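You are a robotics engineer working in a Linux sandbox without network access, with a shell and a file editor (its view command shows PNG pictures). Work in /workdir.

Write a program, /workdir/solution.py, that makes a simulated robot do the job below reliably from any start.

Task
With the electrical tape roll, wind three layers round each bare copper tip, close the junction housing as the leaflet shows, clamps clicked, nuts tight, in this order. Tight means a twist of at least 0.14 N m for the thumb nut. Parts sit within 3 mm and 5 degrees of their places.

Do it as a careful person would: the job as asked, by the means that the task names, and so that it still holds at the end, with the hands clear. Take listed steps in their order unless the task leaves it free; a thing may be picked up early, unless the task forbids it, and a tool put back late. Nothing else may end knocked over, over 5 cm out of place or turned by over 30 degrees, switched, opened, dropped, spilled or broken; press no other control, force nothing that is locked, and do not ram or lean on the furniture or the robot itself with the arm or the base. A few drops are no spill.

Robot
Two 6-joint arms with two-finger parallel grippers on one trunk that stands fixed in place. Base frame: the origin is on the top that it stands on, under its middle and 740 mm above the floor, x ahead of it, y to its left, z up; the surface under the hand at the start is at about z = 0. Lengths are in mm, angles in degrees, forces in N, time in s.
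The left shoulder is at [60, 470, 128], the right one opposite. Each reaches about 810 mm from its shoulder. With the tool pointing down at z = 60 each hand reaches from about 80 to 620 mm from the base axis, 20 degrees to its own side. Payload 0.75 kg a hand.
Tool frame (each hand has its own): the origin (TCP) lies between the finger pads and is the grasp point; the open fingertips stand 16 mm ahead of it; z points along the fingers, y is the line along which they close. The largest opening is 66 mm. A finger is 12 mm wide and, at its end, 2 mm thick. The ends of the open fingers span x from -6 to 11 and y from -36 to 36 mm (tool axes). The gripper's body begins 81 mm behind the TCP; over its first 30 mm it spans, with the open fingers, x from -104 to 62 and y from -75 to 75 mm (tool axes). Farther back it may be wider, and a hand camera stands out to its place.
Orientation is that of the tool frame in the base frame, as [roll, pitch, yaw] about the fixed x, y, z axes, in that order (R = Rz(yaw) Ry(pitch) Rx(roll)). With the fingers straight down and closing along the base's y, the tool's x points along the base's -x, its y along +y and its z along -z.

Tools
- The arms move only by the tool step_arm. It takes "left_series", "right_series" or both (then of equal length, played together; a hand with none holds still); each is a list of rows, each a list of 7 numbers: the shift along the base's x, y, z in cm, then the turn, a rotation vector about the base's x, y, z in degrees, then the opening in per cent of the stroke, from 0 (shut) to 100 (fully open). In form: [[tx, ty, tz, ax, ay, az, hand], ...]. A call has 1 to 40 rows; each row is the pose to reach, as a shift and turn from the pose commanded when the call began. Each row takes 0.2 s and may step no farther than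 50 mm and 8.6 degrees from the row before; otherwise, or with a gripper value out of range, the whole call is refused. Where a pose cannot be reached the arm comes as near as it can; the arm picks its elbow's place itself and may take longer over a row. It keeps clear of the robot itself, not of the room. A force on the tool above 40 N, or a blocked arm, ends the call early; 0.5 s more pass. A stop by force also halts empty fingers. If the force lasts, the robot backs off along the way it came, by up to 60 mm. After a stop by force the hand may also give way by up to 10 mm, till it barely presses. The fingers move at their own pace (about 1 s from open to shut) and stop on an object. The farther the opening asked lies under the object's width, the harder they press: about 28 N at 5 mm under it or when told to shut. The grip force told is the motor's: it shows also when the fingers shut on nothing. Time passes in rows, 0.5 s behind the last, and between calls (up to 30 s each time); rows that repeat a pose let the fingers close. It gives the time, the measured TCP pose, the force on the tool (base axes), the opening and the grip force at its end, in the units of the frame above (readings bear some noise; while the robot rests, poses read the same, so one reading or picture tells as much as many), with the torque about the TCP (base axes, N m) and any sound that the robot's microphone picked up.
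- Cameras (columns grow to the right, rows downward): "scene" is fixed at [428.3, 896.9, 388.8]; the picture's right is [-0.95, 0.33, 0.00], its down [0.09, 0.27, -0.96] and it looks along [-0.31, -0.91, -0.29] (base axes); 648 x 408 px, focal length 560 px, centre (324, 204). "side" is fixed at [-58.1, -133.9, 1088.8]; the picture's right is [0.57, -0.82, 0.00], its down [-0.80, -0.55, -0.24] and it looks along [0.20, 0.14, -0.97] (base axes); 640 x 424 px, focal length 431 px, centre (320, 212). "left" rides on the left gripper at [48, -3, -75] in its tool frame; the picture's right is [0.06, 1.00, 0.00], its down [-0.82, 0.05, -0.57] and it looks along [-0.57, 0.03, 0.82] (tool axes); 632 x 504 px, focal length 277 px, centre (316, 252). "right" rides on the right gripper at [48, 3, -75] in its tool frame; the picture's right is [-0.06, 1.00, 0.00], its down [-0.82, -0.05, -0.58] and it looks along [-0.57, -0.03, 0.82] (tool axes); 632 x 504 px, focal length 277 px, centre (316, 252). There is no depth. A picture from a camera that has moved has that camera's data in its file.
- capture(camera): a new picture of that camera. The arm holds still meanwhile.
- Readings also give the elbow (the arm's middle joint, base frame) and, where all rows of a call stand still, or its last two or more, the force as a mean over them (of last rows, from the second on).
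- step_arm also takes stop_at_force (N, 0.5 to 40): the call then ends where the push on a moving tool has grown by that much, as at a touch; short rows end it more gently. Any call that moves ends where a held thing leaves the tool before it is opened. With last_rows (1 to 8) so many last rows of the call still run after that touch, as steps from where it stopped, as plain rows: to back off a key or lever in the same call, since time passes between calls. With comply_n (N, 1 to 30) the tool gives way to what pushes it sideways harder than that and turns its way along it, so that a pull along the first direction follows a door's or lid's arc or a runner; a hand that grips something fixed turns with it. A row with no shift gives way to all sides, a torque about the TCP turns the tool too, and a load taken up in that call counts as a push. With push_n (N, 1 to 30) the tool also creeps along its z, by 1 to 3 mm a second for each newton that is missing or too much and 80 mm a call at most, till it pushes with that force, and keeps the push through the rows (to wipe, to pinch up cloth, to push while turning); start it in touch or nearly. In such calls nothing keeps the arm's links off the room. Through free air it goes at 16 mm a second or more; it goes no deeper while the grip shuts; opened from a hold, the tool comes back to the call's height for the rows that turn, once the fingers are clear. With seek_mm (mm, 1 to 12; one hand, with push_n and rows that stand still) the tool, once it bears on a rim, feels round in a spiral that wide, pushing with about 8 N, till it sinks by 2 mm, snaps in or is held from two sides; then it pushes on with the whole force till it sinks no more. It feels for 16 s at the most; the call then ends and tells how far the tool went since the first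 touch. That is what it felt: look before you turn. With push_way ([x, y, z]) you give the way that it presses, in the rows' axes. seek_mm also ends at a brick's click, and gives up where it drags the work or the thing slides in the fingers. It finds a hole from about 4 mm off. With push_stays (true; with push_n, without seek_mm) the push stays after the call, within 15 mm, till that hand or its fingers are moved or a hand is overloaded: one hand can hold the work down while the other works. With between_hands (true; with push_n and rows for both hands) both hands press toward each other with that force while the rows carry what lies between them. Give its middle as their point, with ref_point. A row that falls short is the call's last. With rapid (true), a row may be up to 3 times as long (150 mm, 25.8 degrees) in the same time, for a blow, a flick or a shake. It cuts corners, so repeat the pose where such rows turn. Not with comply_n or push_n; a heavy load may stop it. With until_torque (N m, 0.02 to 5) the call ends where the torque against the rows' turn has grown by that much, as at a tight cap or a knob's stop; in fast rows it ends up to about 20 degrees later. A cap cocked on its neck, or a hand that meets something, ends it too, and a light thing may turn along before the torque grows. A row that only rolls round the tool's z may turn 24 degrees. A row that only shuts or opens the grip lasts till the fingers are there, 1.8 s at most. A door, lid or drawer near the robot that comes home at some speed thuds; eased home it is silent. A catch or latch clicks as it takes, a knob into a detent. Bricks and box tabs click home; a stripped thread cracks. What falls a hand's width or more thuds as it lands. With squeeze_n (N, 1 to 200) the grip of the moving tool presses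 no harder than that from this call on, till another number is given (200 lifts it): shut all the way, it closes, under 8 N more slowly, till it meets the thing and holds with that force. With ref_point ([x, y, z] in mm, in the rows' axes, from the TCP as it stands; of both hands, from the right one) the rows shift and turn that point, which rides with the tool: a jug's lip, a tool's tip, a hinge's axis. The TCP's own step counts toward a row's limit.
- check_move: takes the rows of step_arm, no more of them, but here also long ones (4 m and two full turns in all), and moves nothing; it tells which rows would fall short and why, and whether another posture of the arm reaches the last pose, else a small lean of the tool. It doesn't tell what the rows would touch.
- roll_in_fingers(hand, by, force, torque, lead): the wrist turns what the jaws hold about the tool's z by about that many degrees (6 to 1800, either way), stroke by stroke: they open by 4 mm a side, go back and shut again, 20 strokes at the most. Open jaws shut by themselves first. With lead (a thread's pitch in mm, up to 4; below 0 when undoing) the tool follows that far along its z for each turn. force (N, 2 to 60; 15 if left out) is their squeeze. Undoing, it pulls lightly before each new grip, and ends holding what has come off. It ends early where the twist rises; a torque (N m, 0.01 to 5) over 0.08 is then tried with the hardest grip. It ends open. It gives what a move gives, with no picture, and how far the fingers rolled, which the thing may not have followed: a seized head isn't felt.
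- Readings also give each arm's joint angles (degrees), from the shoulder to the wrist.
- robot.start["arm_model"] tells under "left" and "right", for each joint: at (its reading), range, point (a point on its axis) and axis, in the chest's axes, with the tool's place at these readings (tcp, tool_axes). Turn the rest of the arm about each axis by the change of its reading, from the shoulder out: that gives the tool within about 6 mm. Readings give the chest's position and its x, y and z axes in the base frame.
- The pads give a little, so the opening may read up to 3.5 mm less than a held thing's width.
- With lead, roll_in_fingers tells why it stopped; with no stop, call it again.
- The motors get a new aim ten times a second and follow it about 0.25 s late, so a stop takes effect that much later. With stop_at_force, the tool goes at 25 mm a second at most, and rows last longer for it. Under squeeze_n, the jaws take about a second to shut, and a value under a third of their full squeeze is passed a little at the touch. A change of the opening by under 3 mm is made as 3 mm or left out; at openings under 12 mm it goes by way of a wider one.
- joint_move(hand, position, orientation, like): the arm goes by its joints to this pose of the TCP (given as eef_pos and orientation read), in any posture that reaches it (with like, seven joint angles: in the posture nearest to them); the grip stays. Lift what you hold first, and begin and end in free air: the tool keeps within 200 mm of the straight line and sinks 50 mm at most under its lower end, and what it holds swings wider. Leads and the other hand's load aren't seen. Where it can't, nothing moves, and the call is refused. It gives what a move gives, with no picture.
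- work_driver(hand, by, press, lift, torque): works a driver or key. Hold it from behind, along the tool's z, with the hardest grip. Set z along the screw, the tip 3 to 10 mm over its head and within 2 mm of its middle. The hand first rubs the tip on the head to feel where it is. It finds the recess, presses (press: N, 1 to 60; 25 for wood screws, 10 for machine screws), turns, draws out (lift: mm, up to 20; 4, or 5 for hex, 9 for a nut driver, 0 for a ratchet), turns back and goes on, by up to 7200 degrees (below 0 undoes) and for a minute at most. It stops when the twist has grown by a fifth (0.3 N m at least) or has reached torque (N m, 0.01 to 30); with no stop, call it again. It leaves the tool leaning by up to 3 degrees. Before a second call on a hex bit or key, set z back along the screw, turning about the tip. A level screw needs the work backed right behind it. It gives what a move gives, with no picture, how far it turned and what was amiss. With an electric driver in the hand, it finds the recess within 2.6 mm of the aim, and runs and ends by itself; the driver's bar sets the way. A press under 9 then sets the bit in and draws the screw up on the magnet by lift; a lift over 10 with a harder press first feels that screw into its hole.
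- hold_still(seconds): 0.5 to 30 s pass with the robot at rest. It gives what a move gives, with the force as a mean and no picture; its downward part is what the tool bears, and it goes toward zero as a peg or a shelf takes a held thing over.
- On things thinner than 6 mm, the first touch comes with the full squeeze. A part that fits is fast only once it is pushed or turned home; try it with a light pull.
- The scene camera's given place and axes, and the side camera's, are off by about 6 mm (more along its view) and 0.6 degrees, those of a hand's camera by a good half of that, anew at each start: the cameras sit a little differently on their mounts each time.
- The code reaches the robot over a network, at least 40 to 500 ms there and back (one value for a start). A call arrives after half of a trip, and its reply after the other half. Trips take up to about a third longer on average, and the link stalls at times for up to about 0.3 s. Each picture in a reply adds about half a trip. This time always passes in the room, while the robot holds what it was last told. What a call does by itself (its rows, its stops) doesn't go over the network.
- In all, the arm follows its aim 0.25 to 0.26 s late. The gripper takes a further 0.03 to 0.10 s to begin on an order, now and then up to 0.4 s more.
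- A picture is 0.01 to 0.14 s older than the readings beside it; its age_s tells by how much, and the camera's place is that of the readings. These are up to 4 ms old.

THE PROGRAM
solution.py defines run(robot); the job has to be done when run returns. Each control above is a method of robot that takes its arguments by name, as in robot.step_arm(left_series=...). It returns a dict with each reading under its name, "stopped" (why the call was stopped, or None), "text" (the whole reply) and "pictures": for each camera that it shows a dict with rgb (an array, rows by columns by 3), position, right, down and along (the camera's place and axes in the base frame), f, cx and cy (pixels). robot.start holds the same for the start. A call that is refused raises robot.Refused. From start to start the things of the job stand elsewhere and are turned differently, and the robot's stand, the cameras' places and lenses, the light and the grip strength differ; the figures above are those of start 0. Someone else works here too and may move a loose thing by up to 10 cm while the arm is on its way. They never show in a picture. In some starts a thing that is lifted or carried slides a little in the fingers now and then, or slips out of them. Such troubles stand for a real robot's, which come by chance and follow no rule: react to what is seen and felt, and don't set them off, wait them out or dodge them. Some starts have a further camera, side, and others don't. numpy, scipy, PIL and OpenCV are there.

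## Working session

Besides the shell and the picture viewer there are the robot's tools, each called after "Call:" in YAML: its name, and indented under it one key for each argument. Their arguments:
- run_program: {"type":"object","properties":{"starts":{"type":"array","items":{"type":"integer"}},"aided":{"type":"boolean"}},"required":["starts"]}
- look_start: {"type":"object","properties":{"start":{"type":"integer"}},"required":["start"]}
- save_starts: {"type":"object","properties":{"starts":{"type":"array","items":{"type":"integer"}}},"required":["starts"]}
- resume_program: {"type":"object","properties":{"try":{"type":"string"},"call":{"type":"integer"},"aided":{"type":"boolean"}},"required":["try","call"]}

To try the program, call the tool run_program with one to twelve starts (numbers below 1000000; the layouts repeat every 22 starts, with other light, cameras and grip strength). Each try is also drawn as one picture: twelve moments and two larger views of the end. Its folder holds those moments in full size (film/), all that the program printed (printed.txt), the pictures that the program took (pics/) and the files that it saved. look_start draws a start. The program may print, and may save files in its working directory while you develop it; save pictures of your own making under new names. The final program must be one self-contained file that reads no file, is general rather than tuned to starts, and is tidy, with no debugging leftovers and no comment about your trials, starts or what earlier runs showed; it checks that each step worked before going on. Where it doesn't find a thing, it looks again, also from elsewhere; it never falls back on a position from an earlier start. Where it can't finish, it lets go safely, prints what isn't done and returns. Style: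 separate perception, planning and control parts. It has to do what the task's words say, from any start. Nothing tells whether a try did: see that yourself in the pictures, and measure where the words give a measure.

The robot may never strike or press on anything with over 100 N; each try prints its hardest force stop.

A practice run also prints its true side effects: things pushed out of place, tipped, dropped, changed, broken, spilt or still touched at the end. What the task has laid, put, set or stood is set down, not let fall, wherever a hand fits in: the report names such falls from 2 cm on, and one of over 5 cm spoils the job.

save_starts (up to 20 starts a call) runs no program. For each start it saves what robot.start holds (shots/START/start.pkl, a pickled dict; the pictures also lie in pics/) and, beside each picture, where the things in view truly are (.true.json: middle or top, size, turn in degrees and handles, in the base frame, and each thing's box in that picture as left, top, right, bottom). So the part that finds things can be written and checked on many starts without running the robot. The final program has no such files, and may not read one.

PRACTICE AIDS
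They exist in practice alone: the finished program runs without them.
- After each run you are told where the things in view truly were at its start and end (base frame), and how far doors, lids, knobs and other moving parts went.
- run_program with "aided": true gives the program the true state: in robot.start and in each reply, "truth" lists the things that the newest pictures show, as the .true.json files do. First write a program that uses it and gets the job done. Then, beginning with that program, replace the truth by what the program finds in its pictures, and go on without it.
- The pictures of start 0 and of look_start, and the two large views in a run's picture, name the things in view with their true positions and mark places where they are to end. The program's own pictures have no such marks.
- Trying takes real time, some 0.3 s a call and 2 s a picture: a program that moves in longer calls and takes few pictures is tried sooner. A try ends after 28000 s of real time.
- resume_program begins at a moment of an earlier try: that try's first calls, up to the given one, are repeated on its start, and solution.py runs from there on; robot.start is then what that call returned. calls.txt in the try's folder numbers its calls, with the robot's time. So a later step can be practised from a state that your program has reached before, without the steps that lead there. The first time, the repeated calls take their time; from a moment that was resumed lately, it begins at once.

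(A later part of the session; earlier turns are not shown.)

```bash
cd /workdir && cat src/16_joints.py src/18_errors.py src/20_planning.py
```

```text
# ---- The wire joints. `end` is the housing's frame, turned so that the joint lies at +y.

def joint_pixels(view, end, angle, lengths, offsets):
    """Pixels along a joint that is bent by this angle, a row for each offset from its axis."""
    axis = end.R @ rot(X * angle) @ Z
    points = end(JOINT_PIVOT) + np.outer(lengths, axis)
    aside = unit(np.cross(axis, points.mean(0) - view.camera.p))
    return view.project(points + np.outer(offsets, aside)[:, None])


def bare_copper(view, end):
    """Whether an upright tip shows copper rather than black tape."""
    pixels = joint_pixels(view, end, 0, JOINT_LENGTH - np.linspace(COPPER_LENGTH - 1.5, 2.5, 18),
                          np.linspace(-2, 2, 9))
    bare = (view.colour[..., 0] - view.colour[..., 2]) / 6 + np.maximum(view.grey - 50, 0) / 25
    return np.convolve(sample(bare, pixels).mean(1), np.ones(5) / 5, "valid").min() > 1.2


def joint_angle(view, end):
    """By what angle a joint is bent, from its red or blue twist; None if it is not seen."""
    logs = np.log(view.colour + 8)
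    colours = soft_step(view.redness, 0.6, 0.15), soft_step(logs[..., 2] - logs[..., 0], 0.5, 0.15)
    angles, scores = np.arange(-20, 101, 4), []
    for angle in angles:
        pixels = joint_pixels(view, end, angle, np.linspace(25, 62, 30), np.linspace(-4, 4, 17))
        scores.append(max(np.convolve(sample(colour, pixels).mean(1), np.ones(9) / 9, "valid").max()
                          for colour in colours))
    scores = np.array(scores)
    return angles[scores > 0.9 * scores.max()].mean() if scores.max() > 0.5 else None


# ---- Where the hands truly are

class ArmErrors:
    """Learns how far the tool truly lies from its reading, as a Gaussian process over the
    joint angles, from views of the housing."""

    BASE = np.array([10.0, 10.0, 3.0, 1.0, 1.0, 2.5])
    LOCAL = np.array([0.6, 0.6, 0.5, 0.15, 0.15, 0.15])
    NOISE = np.array([0.2, 0.2, 0.2, 0.05, 0.05, 0.05])

    def __init__(self, chain):
        self.chain = chain
        self.postures, self.features, self.tools, self.noises = [], [], [], []

    def features_at(self, q):
        tool, jacobian = self.chain.pose(q), self.chain.jacobian(q)
        base = np.eye(6)
        base[:3, 3:] = np.radians(np.cross(np.eye(3), tool.p - self.chain.shoulder)).T
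        return np.hstack([2 * jacobian, base * self.BASE,
                          np.kron(np.eye(2), tool.R) * (1.5, 1.5, 1.5, 0.7, 0.7, 0.7),
                          jacobian * self.chain.gravity(q) * (0, 0.3, 0.5, 2, 2, 2),
                          0.7 * jacobian * np.sin(np.radians(q)),
                          0.7 * jacobian * np.cos(np.radians(q))])

    def covariance_with(self, q, features):
        near = np.exp(-0.5 * np.square((np.array(self.postures) - q) / 18).sum(1))
        return (features @ np.vstack(self.features).T
                + np.kron(near, np.diag(self.LOCAL ** 2)))

    def add(self, q, tool, information):
        self.postures.append(q)
        self.features.append(self.features_at(q))
        self.tools.append(tool)
        self.noises.append(np.linalg.inv(information + 1e-4 * np.eye(6)) + np.diag(self.NOISE ** 2))
        self.solve()

    def change_frame(self, change):
        self.tools = [change @ tool for tool in self.tools]
        self.solve()

    def solve(self):
        joint = np.vstack([self.covariance_with(*each)
                           for each in zip(self.postures, self.features)])
        self.inverse = np.linalg.inv(joint + block_diag(*self.noises))
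        self.weights = self.inverse @ np.concatenate(
            [self.chain.pose(q).twist_to(tool) for q, tool in zip(self.postures, self.tools)])

    def shoulder(self):
        """Where the arm's shoulder seems to be."""
        shift = np.vstack(self.features)[:, 6:9].T @ self.weights * self.BASE[:3]
        return self.chain.shoulder + shift

    def twist(self, q):
        if not self.postures:
            return np.zeros(6)
        return self.covariance_with(q, self.features_at(q)) @ self.weights

    def spread(self, q):
        features = self.features_at(q)
        spread = features @ features.T + np.diag(self.LOCAL ** 2 + self.NOISE ** 2)
        if self.postures:
            shared = self.covariance_with(q, features)
            spread -= shared @ self.inverse @ shared.T
        return spread

    def true_pose(self, q):
        return self.chain.pose(q).moved(self.twist(q))

    def joints_for(self, pose, rounds=3):
        """The joint readings at which the tool truly has this pose."""
        q = self.chain.joints(pose)
        for _ in range(rounds):
            q = self.chain.joints(pose.moved(-self.twist(q)))
        return q


# ======================================================================================
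# Planning
# ======================================================================================

def box_points(low, high, spacing):
    """Points all over the surface of a box."""
    axes = [np.linspace(a, b, int(np.ceil(abs(b - a) / spacing)) + 1) for a, b in zip(low, high)]
    points = np.array(list(itertools.product(*axes)))
    return points[((points == low) | (points == high)).any(1)]


FINGER_POINTS = np.vstack([np.linspace(a, b, 10) for a, b in (
    ((-1, 0, 16.2), (-27, 6, -47)), ((9, 0, 16.2), (19, 6, -47)),
    ((-1, 2.3, 16.2), (-27, 30, -47)), ((9, 2.3, 16.2), (21, 30, -47)))]
    + [box_points((-27, 5, -70), (32, 35, -45), 15)])
BODY_POINTS = np.vstack([box_points(*each, 18) for each in (
    ((-20, -75, -100), (25, 75, -70)), ((25, -20, -100), (60, 20, -76)),
    ((-104, -22, -125), (-20, 22, -81)), ((-116, -22, -135), (-70, 22, -108)),
    ((-35, -40, -220), (35, 40, -100)))])
# The robot's camera pole and its arms' feet, as cylinders: two ends and a radius.
FEET = [(60, 470, 0), (60, -470, 0)]
ROBOT_PARTS = [((0, 0, 0), (0, 0, 60), 55), ((0, 0, 0), (0, 0, 100), 37),
               ((0, 0, 98), (-165, 0, 570), 26)] + [
    (foot, foot + Z * height, radius) for foot in FEET for height, radius in ((70, 100), (180, 68))]
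KEEP_OUT = (85, 120)    # height and radius round a foot into which the robot lets no hand go


def hand_points(gap):
    finger = FINGER_POINTS + Y * gap / 2
    return np.vstack([finger, finger * (1, -1, 1), BODY_POINTS])


def distance_beyond(beyond):
    return (np.linalg.norm(np.maximum(beyond, 0), axis=1) + np.minimum(beyond.max(1), 0)).min()


def box_distance(points, pose, half):
    return distance_beyond(np.abs(pose.inv()(points)) - half)


def cylinder_distance(points, a, b, radius):
    axis, offsets = np.subtract(b, a), points - np.add(a, b) / 2
    along = offsets @ unit(axis)
    across = np.linalg.norm(offsets - np.outer(along, unit(axis)), axis=1)
    return distance_beyond(np.c_[across - radius, np.abs(along) - np.linalg.norm(axis) / 2])


class Part:
    def __init__(self, kind, pose):
        self.kind, self.pose = kind, pose

    def sits_at(self, pose):
        twist = self.pose.twist_to(pose)
        return np.abs(twist[:3]).max() < 3.5 and np.abs(twist[3:]).max() < 5

    def distance(self, points):
        half = self.kind.half
        if self.kind in (ROLL, NUT):
            return cylinder_distance(points, self.pose(-Z * half), self.pose(Z * half), half[0])
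        return box_distance(points, self.pose, half)


class Scene:
    """What is known to stand on the table."""

    def __init__(self, housing):
        self.housing = housing
        self.loose, self.fitted = [], []
        self.table = TableMap()
        self.upright = {1, -1}

    @property
    def covered(self):
        return any(part.kind is COVER for part in self.fitted)

    def end(self, side):
        """The housing's frame, turned so that this end (1 or -1) is the one at +y."""
        return self.housing @ lying(0, 0, 90 - 90 * side)

    def solids(self):
        """The housing and what is fitted to it, as boxes that stand on the table: for each
        the pose of its foot, and its half width, half length and height."""
        solids = [(self.housing, BOARD), (self.housing, BOX)]
        for side in (1, -1):
            solids.append((self.end(side) @ Pose(Y * STUD_Y), np.array([3, 3, STUD_TOP])))
            if side in self.upright:
                solids.append((self.end(side) @ Pose(JOINT_PIVOT * (1, 1, 0)),
                               np.array([4, 4, JOINT_PIVOT[2] + JOINT_LENGTH])))
        return solids + [(lying(*part.pose.p[:2], part.pose.yaw), corner + Z * part.pose.p[2])
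                         for part in self.fitted for corner in part.kind.blocks()]

    def level_at(self, point):
        local = np.abs(self.housing.inv()(point)[:2])
        if self.covered and (local < BOX[:2]).all():
            return BOX[2] + COVER.PLATE
        return BOARD[2] if (local < BOARD[:2]).all() else 0.0

    def is_free(self, pose, ignore=None):
        """Whether no part is known to be at this place."""
        return all(np.linalg.norm((part.pose.p - pose.p)[:2]) > 18
                   for part in self.fitted + self.loose if part is not ignore)

    def forget(self, part):
        """Drop a part, and any other of its kind that was thought to be in its place."""
        for parts in (self.loose, self.fitted):
            parts[:] = [each for each in parts if each.kind is not part.kind
                        or np.linalg.norm(each.pose.p - part.pose.p) > 15]

    def clearance(self, points, ignore=None, floor=0.0):
        """How far the points are from everything that stands higher than the floor."""
        distances = [cylinder_distance(points, *each) for each in ROBOT_PARTS]
        distances += [part.distance(points) for part in self.loose if part is not ignore]
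        distances += [box_distance(points, pose, size) for pose, size in self.solids()
                      if size[2] > floor + 3]
        return min(*distances, self.table.distance(points))


# ---- Grasps

def grasp_at(point, pad, turn):
    """The tool in a part's frame, with the tool's point `pad` on the part's `point`."""
    return Pose(np.asarray(point, float) - turn @ pad, turn)


Grasp = namedtuple("Grasp", "tool width cost")
GRASPS = {
    ROLL: [Grasp(grasp_at(Z * 1.2, (4, 0, 10.7), pointing_down(0, pitch)), 49, abs(pitch) / 15)
           for pitch in (0, -15, -30, 30)],
    NUT: [Grasp(grasp_at(Z * 1.0, (0.5, 0, 10.2), pointing_down()), 22, 0)]
    + [Grasp(grasp_at((0, 0, 0), (4, 0, 12.5), pointing_down(0, pitch)), 22, 1)
       for pitch in (12, -20, 40, -50, 90, -90, 130, -140, 180)],
    COVER: [Grasp(grasp_at(Z * 3.0, (4, 0, 10.7), pointing_down(90, pitch)), 30, -pitch / 15)
            for pitch in (0, -15)],
    CLAMP: [Grasp(grasp_at((0, 0, 0), (5.5, 0, 12.5), pointing_down(90, pitch)), 40, pitch % 90 > 0)
            for pitch in (0, 20, -20, 40, -50, 90, -90, 70, -70, 110, -110, 130, 180)]
    + [Grasp(grasp_at((x, 0, 0), (5.5, 0, 12.5), rot(X * turn) @ pointing_down(0, lean * x)),
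             16 if turn % 180 == 0 else 20, 2.5)
       for turn in (0, 90, 180, -90) for x in (-11, 11) for lean in (0, 2.5)],
}
SHUT_TIPS = np.array([4, 0, FINGERTIP])
PLAY = 14.0         # how much wider than a part the fingers open
HOVER = 42.0        # height above a grasp from which the hand looks and comes down
ROOM = 20.0         # a clearance that is as good as any
DETOUR = 3.0        # the gain in rating that is worth setting a part down on the way
Plan = namedtuple("Plan", "rating arm grasp start goal direct")


class Errand:
    """Where a part has to go: to one of the goals, held in one of the grasps. With `shifts`
    it is not let go there, but moved about by these."""

    def __init__(self, kind, goals, grasps=None, shifts=None):
        self.kind, self.goals, self.shifts = kind, goals, shifts
        self.grasps = grasps or GRASPS[kind]


def leeway(arm, tool, points):
    """How far these points of the hand, as the robot reads them, stay out of its keep-out."""
    foot = arm.chain.shoulder * (1, 1, 0)
    if np.linalg.norm(tool.p - foot) > 330:
        return np.inf
    read = arm.chain.pose(arm.errors.joints_for(tool, rounds=1))
    return cylinder_distance(read(points), foot, foot + Z * KEEP_OUT[0], KEEP_OUT[1])


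def backing_off(arm, tool, gap):
    """The level shift, along the pads, that gives the hand leeway at the arm's foot."""
    along = unit(np.cross(tool.R[:, 1], Z))
    along *= np.sign(along @ (tool.p - arm.chain.shoulder))
    return max((along * shift for shift in range(0, 17, 2)),
               key=lambda shift: min(leeway(arm, tool.shifted(shift), hand_points(gap)), 7))


def rate_hand(scene, arm, tool, gap, floor, ignore=None):
    """Rates the room that the hand has at a pose and straight above it; below 0 it has none."""
    if tool.R[2, 2] > -0.6 or abs(tool.R[2, 1]) > 0.3:
        return -np.inf
    above = tool.shifted(Z * HOVER)
    if any((np.abs(pose.twist_to(tool)) < (20, 20, 50, 12, 12, 25)).all() for pose in arm.barred):
        return -np.inf
    room = min(ROOM, arm.margin(tool), arm.margin(above))
    if room < 0:
        return room - 100
    points = hand_points(gap)
    room = min(room, 2 * (tool(BODY_POINTS)[:, 2].min() - floor) - 8, leeway(arm, tool, points) + 8,
               scene.clearance(np.vstack([tool(points), above(points)]), ignore, floor))
    awkward = np.abs(arm.chain.joints(tool)[[3, 5]]).sum() / 300 + 30 * abs(tool.R[2, 1])
    return min(room, 4.5 + room * 0.35) - awkward


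def best_pose(scene, arm, part, grasp, poses, shifts=None):
    """Of these poses of the part, the one at which the hand has most room, and its rating."""
    gap = grasp.width if shifts else min(grasp.width + PLAY, arm.STROKE)
    best = (-np.inf, None)
    for pose in poses:
        rating = np.inf
        for at in map(pose.shifted, shifts or [0]):
            floor = min(at.p[2] - np.abs(at.R[2]) @ part.kind.half, STUD_TOP)
            rating = min(rating, rate_hand(scene, arm, at @ grasp.tool, gap, floor, part) - grasp.cost)
            if rating <= best[0]:
                break
        else:
            best = (rating, pose)
    return best


def alike(kind, pose):
    return [pose @ symmetry for symmetry in kind.symmetries]


def stopovers(scene, part):
    """Poses on free spots of the table near the housing at which a part may be set down."""
    kind, spots = part.kind, []
    body = box_points(-kind.half, kind.half, 15)
    grid = np.array(list(itertools.product(range(100, 400, 20), range(-340, 360, 20))))
    for spot in grid[np.argsort(np.linalg.norm(grid - scene.housing.p[:2] * (1.3, 0.5), axis=1))]:
        if (len(spots) < 8 and all(np.linalg.norm(spot - other) > 70 for other in spots)
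                and scene.clearance(Pose((*spot, 8))(body), part) > 32):
            spots.append(spot)
    return [kind.resting(*spot, scene.housing.yaw, stop) for spot in spots for stop in kind.stops]


def plan_carry(scene, arms, part, errand):
    """The next carry that brings a part to its goal: straight there, or to a free spot from
    which it is taken in another way."""
    kind = part.kind
    ways = list(itertools.product(arms, GRASPS[kind]))

    def ratings(poses, shifts=None):
        found = [best_pose(scene, arm, part, grasp, poses, shifts) for arm, grasp in ways]
        return np.array([each[0] for each in found]), [each[1] for each in found]

    first, starts = ratings(alike(kind, part.pose))
    last, goals = ratings(errand.goals, errand.shifts)
    last[[not any(grasp is each for each in errand.grasps) for _, grasp in ways]] = -np.inf
    onward = last
    if np.minimum(first, last).max() < min(first.max(), last.max()) - DETOUR:
        table = [ratings(alike(kind, stop)) for stop in stopovers(scene, part)]
        room = np.array([each[0] for each in table]).reshape(-1, len(ways))
        for _ in range(2 if table else 0):
            worth = np.minimum(room, onward).max(1)
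            through = np.minimum(room, worth[:, None])
            onward = np.maximum(last, through.max(0) - DETOUR)
    rating = np.minimum(first - (onward > last) * DETOUR, onward)
    way = int((rating + 0.01 * np.maximum(onward, -ROOM)).argmax())
    direct = onward[way] == last[way]
    goal = goals[way] if direct else table[through[:, way].argmax()][1][way]
    return Plan(rating[way] + DETOUR * (not direct), *ways[way], starts[way], goal, direct)


def plan_press(scene, arms, point):
    """The arm, and its tool's pose, with which shut fingers best press down on a point."""
    ways = [(arm, grasp_at(point, SHUT_TIPS, pointing_down(yaw)))
            for arm in arms for yaw in range(0, 360, 30)]
    return max(ways, key=lambda way: rate_hand(scene, *way, 0, point[2])
               - np.abs(way[0].chain.joints(way[1]) - way[0].q).max() / 100)


# ---- Tape and joints

ORBIT = 47.0        # the radius on which the roll's middle circles a tip


def copper(scene, side):
    return scene.end(side)(JOINT_PIVOT + Z * (JOINT_LENGTH - COPPER_LENGTH / 2))


def taping_errand(scene, sides):
    """The roll has to circle these tips, held level, with the hand's camera looking ahead."""
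    housing = scene.housing
    shifts = [copper(scene, side) - housing.p + ORBIT * heading(angle)
              for side in sides for angle in range(0, 360, 45)]
    shifts += [copper(scene, side) - housing.p + Z * 70 for side in sides]
    return Errand(ROLL, [housing @ lying(0, 0, yaw) for yaw in range(-45, 46, 15)],
                  GRASPS[ROLL][:2], shifts)


def touching_side(arm, tool, tip):
    """The bearing from which the roll's rim is pressed on a tip: one at which the camera sees
    the tip, and near the way in which the arm gives without rising or sinking."""
    sideways = bearing(tip - arm.chain.shoulder) + 90
    return tool.yaw + np.clip(wrap(sideways - tool.yaw, 180), -35, 35)


def lifted(arm, tool, height):
    """The tool so much higher, leaning away from the shoulder as far as the reach requires."""
    axis = unit(np.cross(Z, arm.chain.shoulder - tool.p))
    poses = [tool.moved(np.r_[Z * height, lean * axis]) for lean in range(0, 41, 5)]
    return max(poses, key=lambda pose: min(arm.margin(pose), 6))


def pusher(end, side, angle):
    """The pose in which shut fingers lie against a joint that is bent by this angle."""
    point = JOINT_PIVOT + rot(X * angle) @ (0, 5.5, 46)
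    return end @ grasp_at(point, SHUT_TIPS, rot(-X * 25) @ pointing_down(90 - 90 * side))


# ---- Routes

def straight_path(chain, start, goal, shares):
    """Poses at these shares of the straight way. The tool turns the way its joints allow."""
    q0, q1, twist = chain.joints(start), chain.joints(goal), start.twist_to(goal)
    if np.linalg.norm(twist[3:]) < 20 and np.abs(q1 - q0)[3:].max() < 150:
        return [start.moved(share * twist) for share in shares]
    return [Pose(start.p + share * twist[:3], chain.pose(q0 + share * (q1 - q0)).R)
            for share in shares]


def plan_route(scene, arm, start, goal, points, ignore):
    """Waypoints from start to goal along which the points, in the tool's frame, stay clear."""
    def room_at(pose):
        return min(scene.clearance(pose(points), ignore), 5 * arm.margin(pose))

    def room_between(a, b):
        if min(arm.margin(a), arm.margin(b)) < min(arm.margin(start), 0):
            return -np.inf
        count = 2 + int(np.abs(a.twist_to(b) * (1, 1, 1, 3, 3, 3)).max() / 15)
        poses = straight_path(arm.chain, a, b, np.linspace(0, 1, count))
        jumps = np.abs(np.diff([arm.chain.joints(pose) for pose in poses], axis=0)).max()
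        return min(map(room_at, poses)) if jumps < 45 else -np.inf

    def good_enough(options, room_of):
        """The first option with the wanted room, or else the best one; and its room."""
        best = (-np.inf, None)
        for option in options:
            best = max((room_of(option), option), best, key=lambda each: each[0])
            if best[0] >= wanted:
                break
        return best

    def gate(end, height):
        """A pose at this height that leads to the end: straight above it, where that can be."""
        above = Pose((*end.p[:2], max(height, end.p[2])), end.R)
        shifts = [0] + [aside * heading(angle) for aside in (60, 120) for angle in range(0, 360, 45)]
        return good_enough(map(above.shifted, shifts), partial(room_between, end))[1]

    def routes():
        yield [goal]
        for height in (max(start.p[2], goal.p[2]), 110, 150, 190, 80):
            rise, fall = gate(start, height), gate(goal, height)
            yield [rise, fall, goal]
            for y in (goal.p[1] / 2 + 110 * arm.side, 260 * arm.side):
                via = np.array([240, y, max(height, 110)])
                yield [rise, Pose(via, goal.R), fall, goal]
                yield [rise, Pose(via, start.R), Pose(via, goal.R), fall, goal]

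    wanted = min(ROOM, room_at(start) - 2, room_at(goal) - 2)
    room, best = good_enough(routes(), lambda route: min(map(room_between, [start] + route, route)))
    if room < min(wanted, 3):
        arm.barred.append(goal)
        raise Trouble(f"no clear way for the {arm.name} hand to {goal.p.round()}")
    return best
```

```bash
cd /workdir && cat src/30_control.py
```

```text
# ======================================================================================
# Control
# ======================================================================================

Held = namedtuple("Held", "part grasp in_tool as_taken gap")


class Friction:
    """Learns by how much each joint's aim has to lead it, beyond its sag, before the joint
    moves: the middle and the half width of its dead band, and its give to the taut tape for
    each unit of the tape's lever."""

    def __init__(self):
        self.state = np.c_[np.zeros(6), [0.32, 0.58, 0.45, 0.12, 0.1, 0.26],
                           [0.1, 0.02, 0.035, 0.145, 0.085, 0.0]]
        self.spread = np.array([spread_of(0.3, 0.08, 0.25 * give) for give in self.state[:, 2]])

    def reset(self):
        self.state[:, 0] = 0
        self.spread[:, 0, 0] += 0.1

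    def lead(self, ways, levers=0):
        return self.state[:, 0] + ways * self.state[:, 1] + levers * self.state[:, 2]

    def learn(self, lead, ways, levers, moved):
        travel = np.abs(moved).max()
        self.spread += spread_of(0.03 + 0.01 * min(travel, 40), 0.006, 0)
        for i, way in enumerate(ways):
            edge, noise = lead[i], 0.11 + 0.015 * min(travel, 12)
            if way == 0 and abs(moved[i]) < 0.25:
                continue
            row = np.array([1.0, way or np.sign(moved[i]), levers[i]])
            if way and way * moved[i] < 0.06:
                edge = way * max(way * edge + 0.12, way * row @ self.state[i])
            gain = self.spread[i] @ row / (row @ self.spread[i] @ row + noise ** 2)
            self.state[i] += gain * (edge - row @ self.state[i])
            self.spread[i] -= np.outer(gain, row @ self.spread[i])
        self.state = np.clip(self.state, (-2.5, 0.06, -0.1), (2.5, 1.0, 1.0))


class Arm:
    """One arm with its gripper and camera, moved in true poses."""

    ROW_TIME, ROW_SHIFT, ROW_TURN, CALL_ROWS = 0.2, 48.0, 8.3, 40
    STROKE = 66.1
    WEIGHTS = np.array([1.0, 1.0, 0.5, 0.7, 0.7, 1.2])      # of a miss in each axis
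    SAG = np.array([0.0, 0.135, 0.19, 1.5, 0.7, 0.0])       # degrees for each N m of weight
    JERK = np.array([0.08, 0.1, 0.1, 0.13, 0.15, 0.1])      # by which a joint misses a small step

    def __init__(self, robot, name, side, sounds):
        self.robot, self.name, self.side = robot, name, side
        self.chain = Chain(side)
        self.errors = ArmErrors(self.chain)
        self.friction = Friction()
        self.take_readings(robot.start)
        self.aim = self.reading
        self.opening = self.STROKE
        self.held = None
        self.tether = None      # the tip to which the held roll's tape is stuck
        self.barred = []        # poses to which the robot would not go
        self.sounds = sounds    # what the microphone has picked up
        picture = robot.start["pictures"][name]
        self.table_colours = [table_colour(picture)]
        axes = np.column_stack([picture["right"], picture["down"], picture["along"]])
        self.mount = self.reading.inv() @ Pose(picture["position"],
                                               Rotation.from_matrix(axes).as_matrix())

    def take_readings(self, reply):
        self.reply = reply
        turn = Rotation.from_euler("xyz", reply[self.name + "_orientation"], degrees=True)
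        self.reading = Pose(reply[self.name + "_eef_pos"], turn.as_matrix())
        self.q = self.chain.joints(self.reading)
        self.force = np.array(reply[self.name + "_ft_force"])
        self.moment = np.array(reply[self.name + "_moment"])
        self.gap = reply[self.name + "_finger_gap"]

    @property
    def pose(self):
        return self.errors.true_pose(self.q)

    def look(self):
        picture = self.robot.capture(camera=self.name)["pictures"][self.name]
        self.table_colours.append(table_colour(picture))
        table = np.median(self.table_colours, axis=0)
        return self.update(View(picture, table, self.pose, self.mount, self.gap, self.q))

    def update(self, view):
        """Give one of this arm's views the best known pose of its camera."""
        view.tool, view.mount = self.errors.true_pose(view.posture), self.mount
        view.hide_fingers()
        return view

    def take_reply(self, reply):
        self.take_readings(reply)
        self.sounds += re.findall(r"heard: (.*)", reply["text"])

    def sag(self, q):
        return self.SAG * self.chain.gravity(q)

    def levers(self, q):
        """For each joint, by how many mm a degree of it draws the tape out."""
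        if self.tether is None:
            return np.zeros(6)
        outward = self.errors.true_pose(q)(self.held.in_tool.p) - self.tether
        return unit(outward) @ self.chain.jacobian(q)[:3]

    def aim_for(self, q, ways=0):
        """The aim that brings the joints to q when they come these ways."""
        return self.chain.pose(q - self.sag(q) + self.friction.lead(ways, self.levers(q)))

    def anchor(self):
        """Give the robot an aim outright, at which the arm rests where it is: for a beginning,
        and after the robot has changed the aim by itself."""
        self.friction.reset()
        self.aim = self.aim_for(self.q)
        try:
            self.take_reply(self.robot.joint_move(
                hand=self.name, position=self.aim.p.tolist(),
                orientation=Rotation.from_matrix(self.aim.R).as_euler("xyz", degrees=True).tolist(),
                like=self.reply[self.name + "_joint angles"]))
        except self.robot.Refused:
            self.aim = self.reading

    def play(self, twists, **options):
        """One call of rows, each a twist from the aim. Returns why it ended early, or None."""
        percent = float(np.clip(100 * self.opening / self.STROKE, 0, 100))
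        series = [[*(twist * (0.1, 0.1, 0.1, 1, 1, 1)).tolist(), percent] for twist in twists]
        reply = self.robot.step_arm(**{self.name + "_series": series}, **options)
        self.take_reply(reply)
        self.aim = self.aim.moved(twists[-1])
        short = re.search(r"hand out of reach.*", reply["text"])
        if short:
            self.barred.append(self.aim)
        if self.held and self.gap < self.held.gap - 5:
            lost, self.held, self.tether = self.held.part, None, None
            self.anchor()
            raise Trouble(f"the {lost.kind.name} has left the fingers")
        if short or "push_n" in options or "commanded pose is now" in reply["text"]:
            self.anchor()
        return reply["stopped"] or (short and short.group())

    def send(self, aims, **options):
        """Pass through these aims, one a row where their steps allow that."""
        rows, last = [], self.aim
        for aim in aims:
            step = last.twist_to(aim)
            parts = int(max(np.linalg.norm(step[:3]) / self.ROW_SHIFT,
                            np.linalg.norm(step[3:]) / self.ROW_TURN)) + 1
            rows += [last.moved(step * (k + 1) / parts) for k in range(parts)]
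            last = aim
        for first in range(0, len(rows), self.CALL_ROWS):
            batch = rows[first:first + self.CALL_ROWS]
            stopped = self.play([self.aim.twist_to(row) for row in batch], **options)
            if stopped:
                return stopped
        return None

    def roll(self, angle, speed, **options):
        """Turn the last joint alone, clockwise for a positive angle."""
        count = max(1, int(np.ceil(abs(angle) / (speed * self.ROW_TIME))))
        axis = np.r_[0, 0, 0, self.aim.R[:, 2]]
        return self.play([axis * angle * min(k + 1, count) / count for k in range(count + 1)], **options)

    def follow(self, poses, touching=False, **options):
        """Pass through these true poses, one a row, leading each joint by its friction."""
        start = anchor = self.q
        ways, aims = np.zeros(6), []
        for pose in poses:
            q = self.errors.joints_for(pose)
            going = np.abs(q - anchor) > 0.03
            ways = np.where(going, np.sign(q - anchor), ways)
            anchor = np.where(going, q, anchor)
            aims.append(self.aim_for(q, ways))
        stopped = self.send(aims + aims[-1:], **options)
        if not (stopped or touching):
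            lead = self.chain.joints(self.aim) + self.sag(self.q) - self.q
            self.friction.learn(lead, ways, self.levers(self.q), self.q - start)
        return stopped

    def path(self, target, speed):
        """One pose a row along the straight way to the target, easing in and out."""
        start = self.pose
        length = max(np.linalg.norm(target.p - start.p),
                     3 * np.abs(self.chain.joints(target) - self.chain.joints(start)).max())
        count = max(1, int(np.ceil(1.5 * length / (speed * self.ROW_TIME))))
        return straight_path(self.chain, start, target,
                             0.5 - 0.5 * np.cos(np.pi * np.arange(1, count + 1) / count))

    def miss(self, target):
        twist = self.pose.twist_to(target) * self.WEIGHTS
        return max(np.linalg.norm(twist[:3]), np.linalg.norm(twist[3:]))

    def nearer(self, target):
        """A pose near the target that takes only those joints whose step outweighs its jerk."""
        miss = self.pose.twist_to(target) * self.WEIGHTS
        jacobian = self.chain.jacobian(self.q) * self.WEIGHTS[:, None]
        options = []
        for joints in list(itertools.product((0, 1), repeat=6))[1:]:
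            moving = jacobian * joints
            step = np.linalg.lstsq(moving, miss, rcond=None)[0]
            options.append((np.sum((miss - moving @ step) ** 2) + np.sum((moving * self.JERK) ** 2), step))
        return self.errors.true_pose(self.q + min(options, key=lambda each: each[0])[1])

    def margin(self, target):
        return self.chain.margin(self.errors.joints_for(target, rounds=1))

    def go(self, target, speed=150.0, within=None, **options):
        """Move to a true pose; with `within`, correct until the tool is that near.
        Returns why the move ended early, or None."""
        if self.margin(target) < min(0, self.chain.margin(self.q) - 3):
            raise Trouble(f"the {self.name} arm does not reach {target.p.round()}")
        stopped = self.follow(self.path(target, speed), **options)
        for _ in range(7 if within else 0):
            if stopped or self.miss(target) < within:
                return stopped
            stopped = self.follow(self.path(self.nearer(target), 20.0), **options)
        if within and not stopped and self.miss(target) > within + 4:
            self.friction.reset()
            return "it does not get to its aim"
        return stopped

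    def settle(self, target):
        """Move slowly to a pose at which the tool may touch, making up once for a miss."""
        self.go(target, 20, touching=True)
        if self.miss(target) > 1.3:
            self.go(target.shifted(0.7 * np.clip(target.p - self.pose.p, -4, 4)), 20, touching=True)

    @property
    def gentle_step(self):
        """A step down that adds a few newtons in touch: the nearer the shoulder, the smaller."""
        return np.clip((np.hypot(*(self.reading.p - self.chain.shoulder)[:2]) / 200) ** 2, 1.0, 4.0)

    def sink(self, target, beyond):
        """Come straight down until something bears the tool, at most so far beyond the target."""
        step = self.gentle_step
        for height in np.arange(self.pose.p[2] - target.p[2] - step, -beyond - step, -step):
            stopped = self.go(target.shifted(Z * height), 20, touching=True)
            if stopped or (height < 3 and self.pose.p[2] - target.p[2] - height > 0.5 + step / 2):
                return

    def bear_down(self, lowest, done):
        """Press down harder step by step until done() holds, the robot's force limit is met
        or the tool has sunk to the lowest height."""
        for _ in range(18):
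            stopped = self.send([self.aim.shifted(-Z * self.gentle_step)] * 2)
            if stopped or done() or self.pose.p[2] < lowest:
                return

    def rise(self, height, **options):
        """Go straight up by this height, or by as much of it as is within reach."""
        poses = [self.pose.shifted(Z * part) for part in np.linspace(height, 0, 7)]
        self.go(max(poses, key=lambda pose: min(self.margin(pose), 3)), 50, **options)

    def move(self, target, speed=150.0, within=None):
        """Move through free air."""
        stopped = self.go(target, speed, within)
        if stopped:
            raise Trouble(f"the {self.name} hand was held up: {stopped}")

    @property
    def carried(self):
        """The pose of the held part."""
        return self.pose @ self.held.in_tool

    def placing(self, pose):
        """The tool's pose at which the held part has this pose."""
        return pose @ self.held.in_tool.inv()

    def grip(self, opening, **options):
        """Set the fingers' gap, with the joints at rest in the middle of their dead bands."""
        rows = 2 + int(abs(opening - self.gap) / 12)
        self.opening = opening
        return self.send([self.aim_for(self.q)] * rows, **options)

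    def press(self, force, seconds, **options):
        """Push straight down with this force."""
        self.send([self.aim] * round(seconds / self.ROW_TIME), push_n=force, push_way=[0, 0, -1],
                  **options)

    def sight_housing(self, view, housing, covered=False):
        """Correct the arm's error model, and the view's pose, by the housing in the view."""
        fit = fit_tool_to_housing(view, housing, 4 * self.errors.spread(view.posture), covered)
        if fit.support < 0.6 or fit.count < 60:
            return False
        self.errors.add(view.posture, view.tool.moved(fit.x), fit.information)
        view.tool = self.errors.true_pose(view.posture)
        return True
```

```bash
cd /workdir && cat src/40_workbench.py
```

```text
class Workbench:
    """Both arms and the scene: looking, travelling, picking up and setting down."""

    WANTED = {ROLL: 1, CLAMP: 2, COVER: 1, NUT: 2}

    def __init__(self, robot):
        self.sounds = []
        self.arms = [Arm(robot, "left", 1, self.sounds), Arm(robot, "right", -1, self.sounds)]
        self.scene, self.has_bearings = None, False
        self.homes = {}         # for each kind, where a part of it was first picked up
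        self.viewpoints = itertools.cycle((0, 30, -20))

    # ---- Moving about

    @staticmethod
    def survey_pose(arm, y):
        return Pose((200, arm.side * y, 250), pointing_down(-90 * arm.side))

    def park_pose(self, arm):
        return self.survey_pose(arm, 400)

    def travel(self, arm, goal, within=None):
        """Bring one hand to a pose by a clear way, with the other hand parked."""
        for other in self.arms:
            if other is not arm and other.miss(self.park_pose(other)) > 30:
                self.route(other, self.park_pose(other))
        self.route(arm, goal, within)

    def route(self, arm, goal, within=None):
        route = [goal]
        if self.scene:
            points, ignore = hand_points(arm.gap), None
            if arm.held:
                part, half = arm.held.part, arm.held.part.kind.half
                points = np.vstack([points, arm.held.in_tool(box_points(-half, half, 12))])
                ignore = part
            route = plan_route(self.scene, arm, arm.pose, goal, points, ignore)
        for pose in route:
            if pose is goal or arm.miss(pose) > 8:
                arm.move(pose, 130 if arm.held else 220, within if pose is goal else None)

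    def park(self):
        for arm in sorted(self.arms, key=lambda each: each.pose.p[2]):
            self.route(arm, self.park_pose(arm))

    # ---- Looking

    def sweep(self, arm, offset):
        views = []
        for y in (590, 470, 350, 230, 110, 0):
            self.travel(arm, self.survey_pose(arm, y + abs(offset)).shifted(X * offset))
            views.append(arm.look())
        return views

    def get_bearings(self):
        """Calibrate cameras and arms, and find the housing and the loose parts."""
        self.scene, offset = None, next(self.viewpoints)
        for arm in sorted(self.arms, key=lambda each: -each.side * each.pose.p[1]):
            arm.errors = ArmErrors(arm.chain)
            arm.anchor()
            self.route(arm, self.park_pose(arm))
        views = {arm: self.sweep(arm, offset) for arm in self.arms}
        for arm in self.arms:
            mount, fit = fit_mount(views[arm])
            if fit.support < 0.74:
                raise Trouble(f"the {arm.name} camera does not show its fingers")
            arm.mount = mount
        found = [(*find_housing(arm.update(view)), arm, view)
                 for arm in self.arms for view in views[arm][2:]]
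        found.sort(key=lambda each: -each[0])
        if found[0][0] < 0.35:
            raise Trouble("the housing is not in sight")
        self.scene = Scene(found[0][1])
        for score, _, arm, view in found:
            if score > 0.3:
                arm.sight_housing(arm.update(view), self.scene.housing)
        for arm in self.arms[::-1]:
            self.calibrate(arm)
        left, right = (arm.errors.shoulder() for arm in self.arms)
        middle = np.mean([arm.chain.shoulder for arm in self.arms], axis=0)
        change = lying(*middle[:2]) @ lying(*(left + right)[:2] / 2, bearing(left - right) - 90).inv()
        self.scene.housing = change @ self.scene.housing
        for arm in self.arms:
            arm.errors.change_frame(change)
        self.take_stock([arm.update(view) for arm in self.arms for view in views[arm]])
        self.has_bearings = True

    def calibrate(self, arm):
        """Look at the housing from several sides and heights."""
        seen = 0
        for x, y, z, yaw, pitch in ((50, 50, 170, 20, 10), (10, 40, 150, -20, -14),
                                    (20, 110, 150, -60, 20), (-10, 110, 145, -110, 0),
                                    (0, 190, 130, -90, -25)):
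            goal = Pose(self.scene.housing.p + (x, y * arm.side, z),
                        pointing_down(yaw * arm.side, pitch))
            goal = max((goal.shifted(Y * arm.side * nearer) for nearer in range(0, 81, 10)),
                       key=lambda pose: min(arm.margin(pose), 6))
            self.travel(arm, goal)
            seen += arm.sight_housing(arm.look(), self.scene.housing)
        if seen < 3:
            raise Trouble(f"the {arm.name} camera does not make out the housing")

    def take_stock(self, views):
        """Set the scene's loose parts, and its map of the rest, by these views."""
        scene = self.scene
        sightings = sorted((each for view in views for each in detect_parts(view, scene.level_at)),
                           key=lambda each: -each.score)
        scene.loose = []
        for _, kind, pose in sightings:
            known = sum(part.kind is kind for part in scene.fitted + scene.loose)
            if known < self.WANTED[kind] and scene.is_free(pose):
                scene.loose.append(Part(kind, pose))
        scene.table = TableMap()
        for view in views:
            for part in scene.loose:
                hide_part(view, part.kind, part.pose, 8)
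            for pose, half in scene.solids():
                view.hide(view.camera.inv()(pose(box_points(half * (-1, -1, 0), half, 1000))), 6)
            scene.table.add(view)
        scene.table.settle()

    def loose(self, kind):
        """The parts of this kind that are not fitted yet; looks again if there is none."""
        for looks_left in (2, 1, 0):
            parts = [part for part in self.scene.loose if part.kind is kind]
            if parts:
                return parts
            if looks_left:
                self.look_again()
        raise Trouble(f"no loose {kind.name} is in sight")

    def look_again(self):
        """Take stock anew, from other places than the last time."""
        views, offset = [], next(self.viewpoints)
        for arm in self.arms:
            self.travel(arm, self.park_pose(arm))
            arm.grip(arm.STROKE)
            views += self.sweep(arm, offset)
        self.take_stock(views)

    def sight_housing(self, arm):
        view = arm.look()
        arm.sight_housing(view, self.scene.housing, self.scene.covered)
        return view

    def track(self, arm, part):
        """Measure a part from close by; whether it lies about as it was thought to."""
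        view = arm.look()
        seen = sight_part(view, part.kind, part.pose)
        if seen.score < 0.25 or any(
                rival.score > 1.08 * seen.score and np.linalg.norm(rival.pose.p - seen.pose.p) < 12
                for rival in detect_parts(view, self.scene.level_at)):
            return False
        part.pose = seen.pose
        return True

    def find_nearby(self, arm, part):
        """Look for a part anew from where the hand is; whether it is in sight."""
        for _, kind, pose in detect_parts(arm.look(), self.scene.level_at):
            if kind is part.kind and self.scene.is_free(pose, part):
                part.pose = pose
                return True
        return False

    def look_at_held(self, arm, housing=True):
        """Measure how the held part sits in the fingers, and where the housing is."""
        view, held = arm.look(), arm.held
        axes = np.kron(np.eye(2), view.tool.R)
        (pose, fit), (slid, slid_fit) = (
            fit_part(view, held.part.kind, view.tool @ held.as_taken,
                     axes @ spread_of(*sigmas) @ axes.T, on_table=False)
            for sigmas in ((1.5, 0.5, 0.6, 1.5, 2, 1.5), (5, 1, 5, 3, 8, 3)))
        if slid_fit.support > max(0.6, fit.support + 0.12) and slid_fit.count > 30:
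            arm.held = held._replace(in_tool=view.tool.inv() @ slid, as_taken=view.tool.inv() @ slid)
        elif fit.support > 0.55 and fit.count > 30:
            arm.held = held._replace(in_tool=view.tool.inv() @ pose)
        if housing:
            hide_part(view, held.part.kind, arm.carried)
            arm.sight_housing(view, self.scene.housing, self.scene.covered)
        return view

    def measure_fitted(self, arm, part):
        """The pose in which a fitted part is seen near its own, or None."""
        view = arm.look()
        pose, fit = fit_part(view, part.kind, part.pose, spread_of(2, 2, 2.5, 1.5, 1.5, 2),
                             on_table=False)
        return pose if fit.support > 0.55 and fit.count > 25 else None

    def confirm(self, arm, part):
        """Make sure from above a fitted part that it sits in its place."""
        for again in range(3):
            if again:
                arm.rise(25)
                self.sight_housing(arm)
            pose = self.measure_fitted(arm, part)
            if pose and part.sits_at(pose):
                return pose
        self.scene.forget(part)
        raise Trouble(f"the {part.kind.name} does not sit in its place")

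    # ---- Picking up and setting down

    def pick(self, part, plan):
        """Take a part as planned. Returns False if it is no longer there."""
        arm, grasp, part.pose = plan.arm, plan.grasp, plan.start
        opening = min(grasp.width + PLAY, arm.STROKE)
        aside = backing_off(arm, part.pose @ grasp.tool, opening)

        def above(height):
            return (part.pose @ grasp.tool).shifted(aside + Z * height)

        arm.grip(opening)
        self.travel(arm, above(HOVER), within=3)
        if not self.track(arm, part) or np.linalg.norm(part.pose.p - plan.start.p) > 20:
            return False
        arm.move(above(24), 50, within=1)
        if not self.track(arm, part):
            return False
        arm.move(above(7), 50, within=0.7)
        arm.settle(above(0))
        if aside.any():
            arm.go(part.pose @ grasp.tool, 15, touching=True)
        arm.grip(0, squeeze_n=200)
        if grasp is GRASPS[NUT][0] and arm.gap > NUT.FLATS_GAP:
            self.grip_flats(arm, part)
        if abs(arm.gap + 1.5 - grasp.width) > 4:
            self.let_go(arm, opening)
            return False
        self.homes.setdefault(part.kind, part.pose)
        in_tool = arm.pose.inv() @ part.pose
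        in_tool.p[1] = grasp.tool.inv().p[1]
        arm.held = Held(part, grasp, in_tool, in_tool, arm.gap)
        if aside.any():
            arm.go(arm.pose.shifted(aside + Z * 6), 20, touching=True)
        arm.rise(25)
        self.look_at_held(arm, housing=False)
        return True

    def grip_flats(self, arm, nut):
        """Change the grip on a standing nut from its corners, where it may roll off, to its flats."""
        opening, floor = arm.gap + 10, nut.pose.p[2] - NUT.half[2]
        turn = max((-NUT.FLATS / 2, NUT.FLATS / 2), key=lambda angle: rate_hand(
            self.scene, arm, arm.pose @ lying(0, 0, angle), opening, floor, nut))
        arm.grip(opening)
        arm.roll(turn, 60)
        arm.grip(0)
        nut.pose = nut.pose @ lying(0, 0, -turn)

    def let_go(self, arm, opening=None):
        """Open the fingers and lift the hand straight up."""
        opening, arm.held = opening or min(arm.gap + PLAY, arm.STROKE), None
        arm.grip(opening)
        arm.rise(HOVER)

    def set_down(self, arm, goal):
        part = arm.held.part
        goal = goal.shifted(backing_off(arm, arm.placing(goal), min(arm.gap + PLAY, arm.STROKE)))
        self.travel(arm, arm.placing(goal).shifted(Z * 25), within=3)
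        self.look_at_held(arm)
        arm.move(arm.placing(goal).shifted(Z * 7), 50, within=1)
        arm.sink(arm.placing(goal), 6)
        part.pose = Pose((*arm.carried.p[:2], goal.p[2]), goal.R)
        self.let_go(arm)

    def set_down_at_one_of(self, arm, poses):
        """Set the held part down where the hand has most room; False if it has none."""
        rating, pose = best_pose(self.scene, arm, arm.held.part, arm.held.grasp, poses)
        if rating > -2:
            self.set_down(arm, pose)
        return rating > -2

    def put_aside(self, arm):
        part = arm.held.part
        spots = [pose for spot in stopovers(self.scene, part) for pose in alike(part.kind, spot)]
        if not self.set_down_at_one_of(arm, spots):
            raise Trouble(f"no free spot for the {part.kind.name}")

    def free_hands(self):
        """Set down what a hand holds, and draw both hands back from the work."""
        for arm in self.arms:
            if arm.held:
                if arm.pose.p[2] < 150:
                    arm.rise(HOVER, touching=True)
                self.put_aside(arm)
            elif arm.pose.p[2] < 120:
                self.let_go(arm)
        self.park()

    def fetch(self, errand):
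        """Take a loose part so that it can go to the errand's goal, if need be by way of free
        spots. Returns the arm that holds it and the goal."""
        misses = 0
        for _ in range(12):
            part, plan = max(((part, plan_carry(self.scene, self.arms, part, errand))
                              for part in self.loose(errand.kind)),
                             key=lambda each: each[1].rating + DETOUR * each[1].direct)
            if plan.rating < -2:
                raise Trouble(f"no room to take the {errand.kind.name}")
            if not self.pick(part, plan):
                misses += 1
                if misses % 4 == 0 or not self.find_nearby(plan.arm, part):
                    self.look_again()
            elif plan.direct:
                return plan.arm, plan.goal
            else:
                self.set_down(plan.arm, plan.goal)
        raise Trouble(f"could not get hold of the {errand.kind.name}")

    # ---- Fitting

    def align(self, arm, goal, within=0.6):
        """Bring the held part to a pose in free air, by sight."""
        for _ in range(3):
            arm.move(arm.placing(goal), 40, within)
            self.look_at_held(arm)
            if arm.miss(arm.placing(goal)) < within + 0.3:
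                return

    def lower_onto(self, arm, touch, depth):
        """Lower the held part to the pose at which it meets its pins, and that much further."""
        self.align(arm, touch.shifted(Z * 7), 1.2)
        arm.move(arm.placing(touch.shifted(Z * 3)), 20, within=0.7)
        arm.go(arm.placing(touch.shifted(-Z * depth)), 15, touching=True)

    def clicked(self):
        """Whether the part that was slipped on last has snapped home and not popped off again."""
        heard = re.findall("snap|click|pop", " ".join(self.sounds))
        return bool(heard) and heard[-1] != "pop"

    def slip_on(self, arm, seat, pins):
        """Slip the held part over pins of this height, down to its seat."""
        def on_top():
            return arm.carried.p[2] > seat.p[2] + pins - 4

        touch = seat.shifted(Z * pins)
        self.travel(arm, arm.placing(touch.shifted(Z * 22)), within=2)
        self.look_at_held(arm)
        self.sounds.clear()
        for _ in range(4):
            self.lower_onto(arm, touch, 8)
            if on_top():
                arm.press(5, 2)
            if on_top():
                arm.press(8, 1, seek_mm=4)
            if not on_top():
                arm.sink(arm.placing(seat), 4)
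                if self.clicked() or arm.carried.p[2] < seat.p[2] + 5:
                    return
            arm.go(arm.placing(touch.shifted(Z * 12)), 20, touching=True)
        raise Trouble(f"the {arm.held.part.kind.name} does not go onto its pins")

    def count_as_fitted(self, part, pose):
        part.pose = pose
        self.scene.forget(part)
        self.scene.fitted.append(part)

    def part_at(self, kind, seat):
        """The part of this kind that is known to sit at this seat, or None."""
        for part in self.scene.fitted + self.scene.loose:
            if part.kind is kind and any(map(part.sits_at, alike(kind, seat))):
                self.count_as_fitted(part, seat)
                return part
        return None

    def press_on(self, part):
        """Press on the top of a fitted part with shut fingers until it clicks."""
        arm, tool = plan_press(self.scene, self.arms, part.pose(Z * part.kind.half))
        arm.grip(arm.STROKE)
        self.travel(arm, tool.shifted(Z * 25), within=2)
        tool = tool.shifted((self.confirm(arm, part).p - part.pose.p) * (1, 1, 0))
        arm.grip(0)
        arm.move(tool.shifted(Z * 5), 40, within=1)
        arm.bear_down(tool.p[2] - 12, self.clicked)
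        arm.rise(HOVER)
        arm.grip(arm.STROKE)
        self.confirm(arm, part)
```

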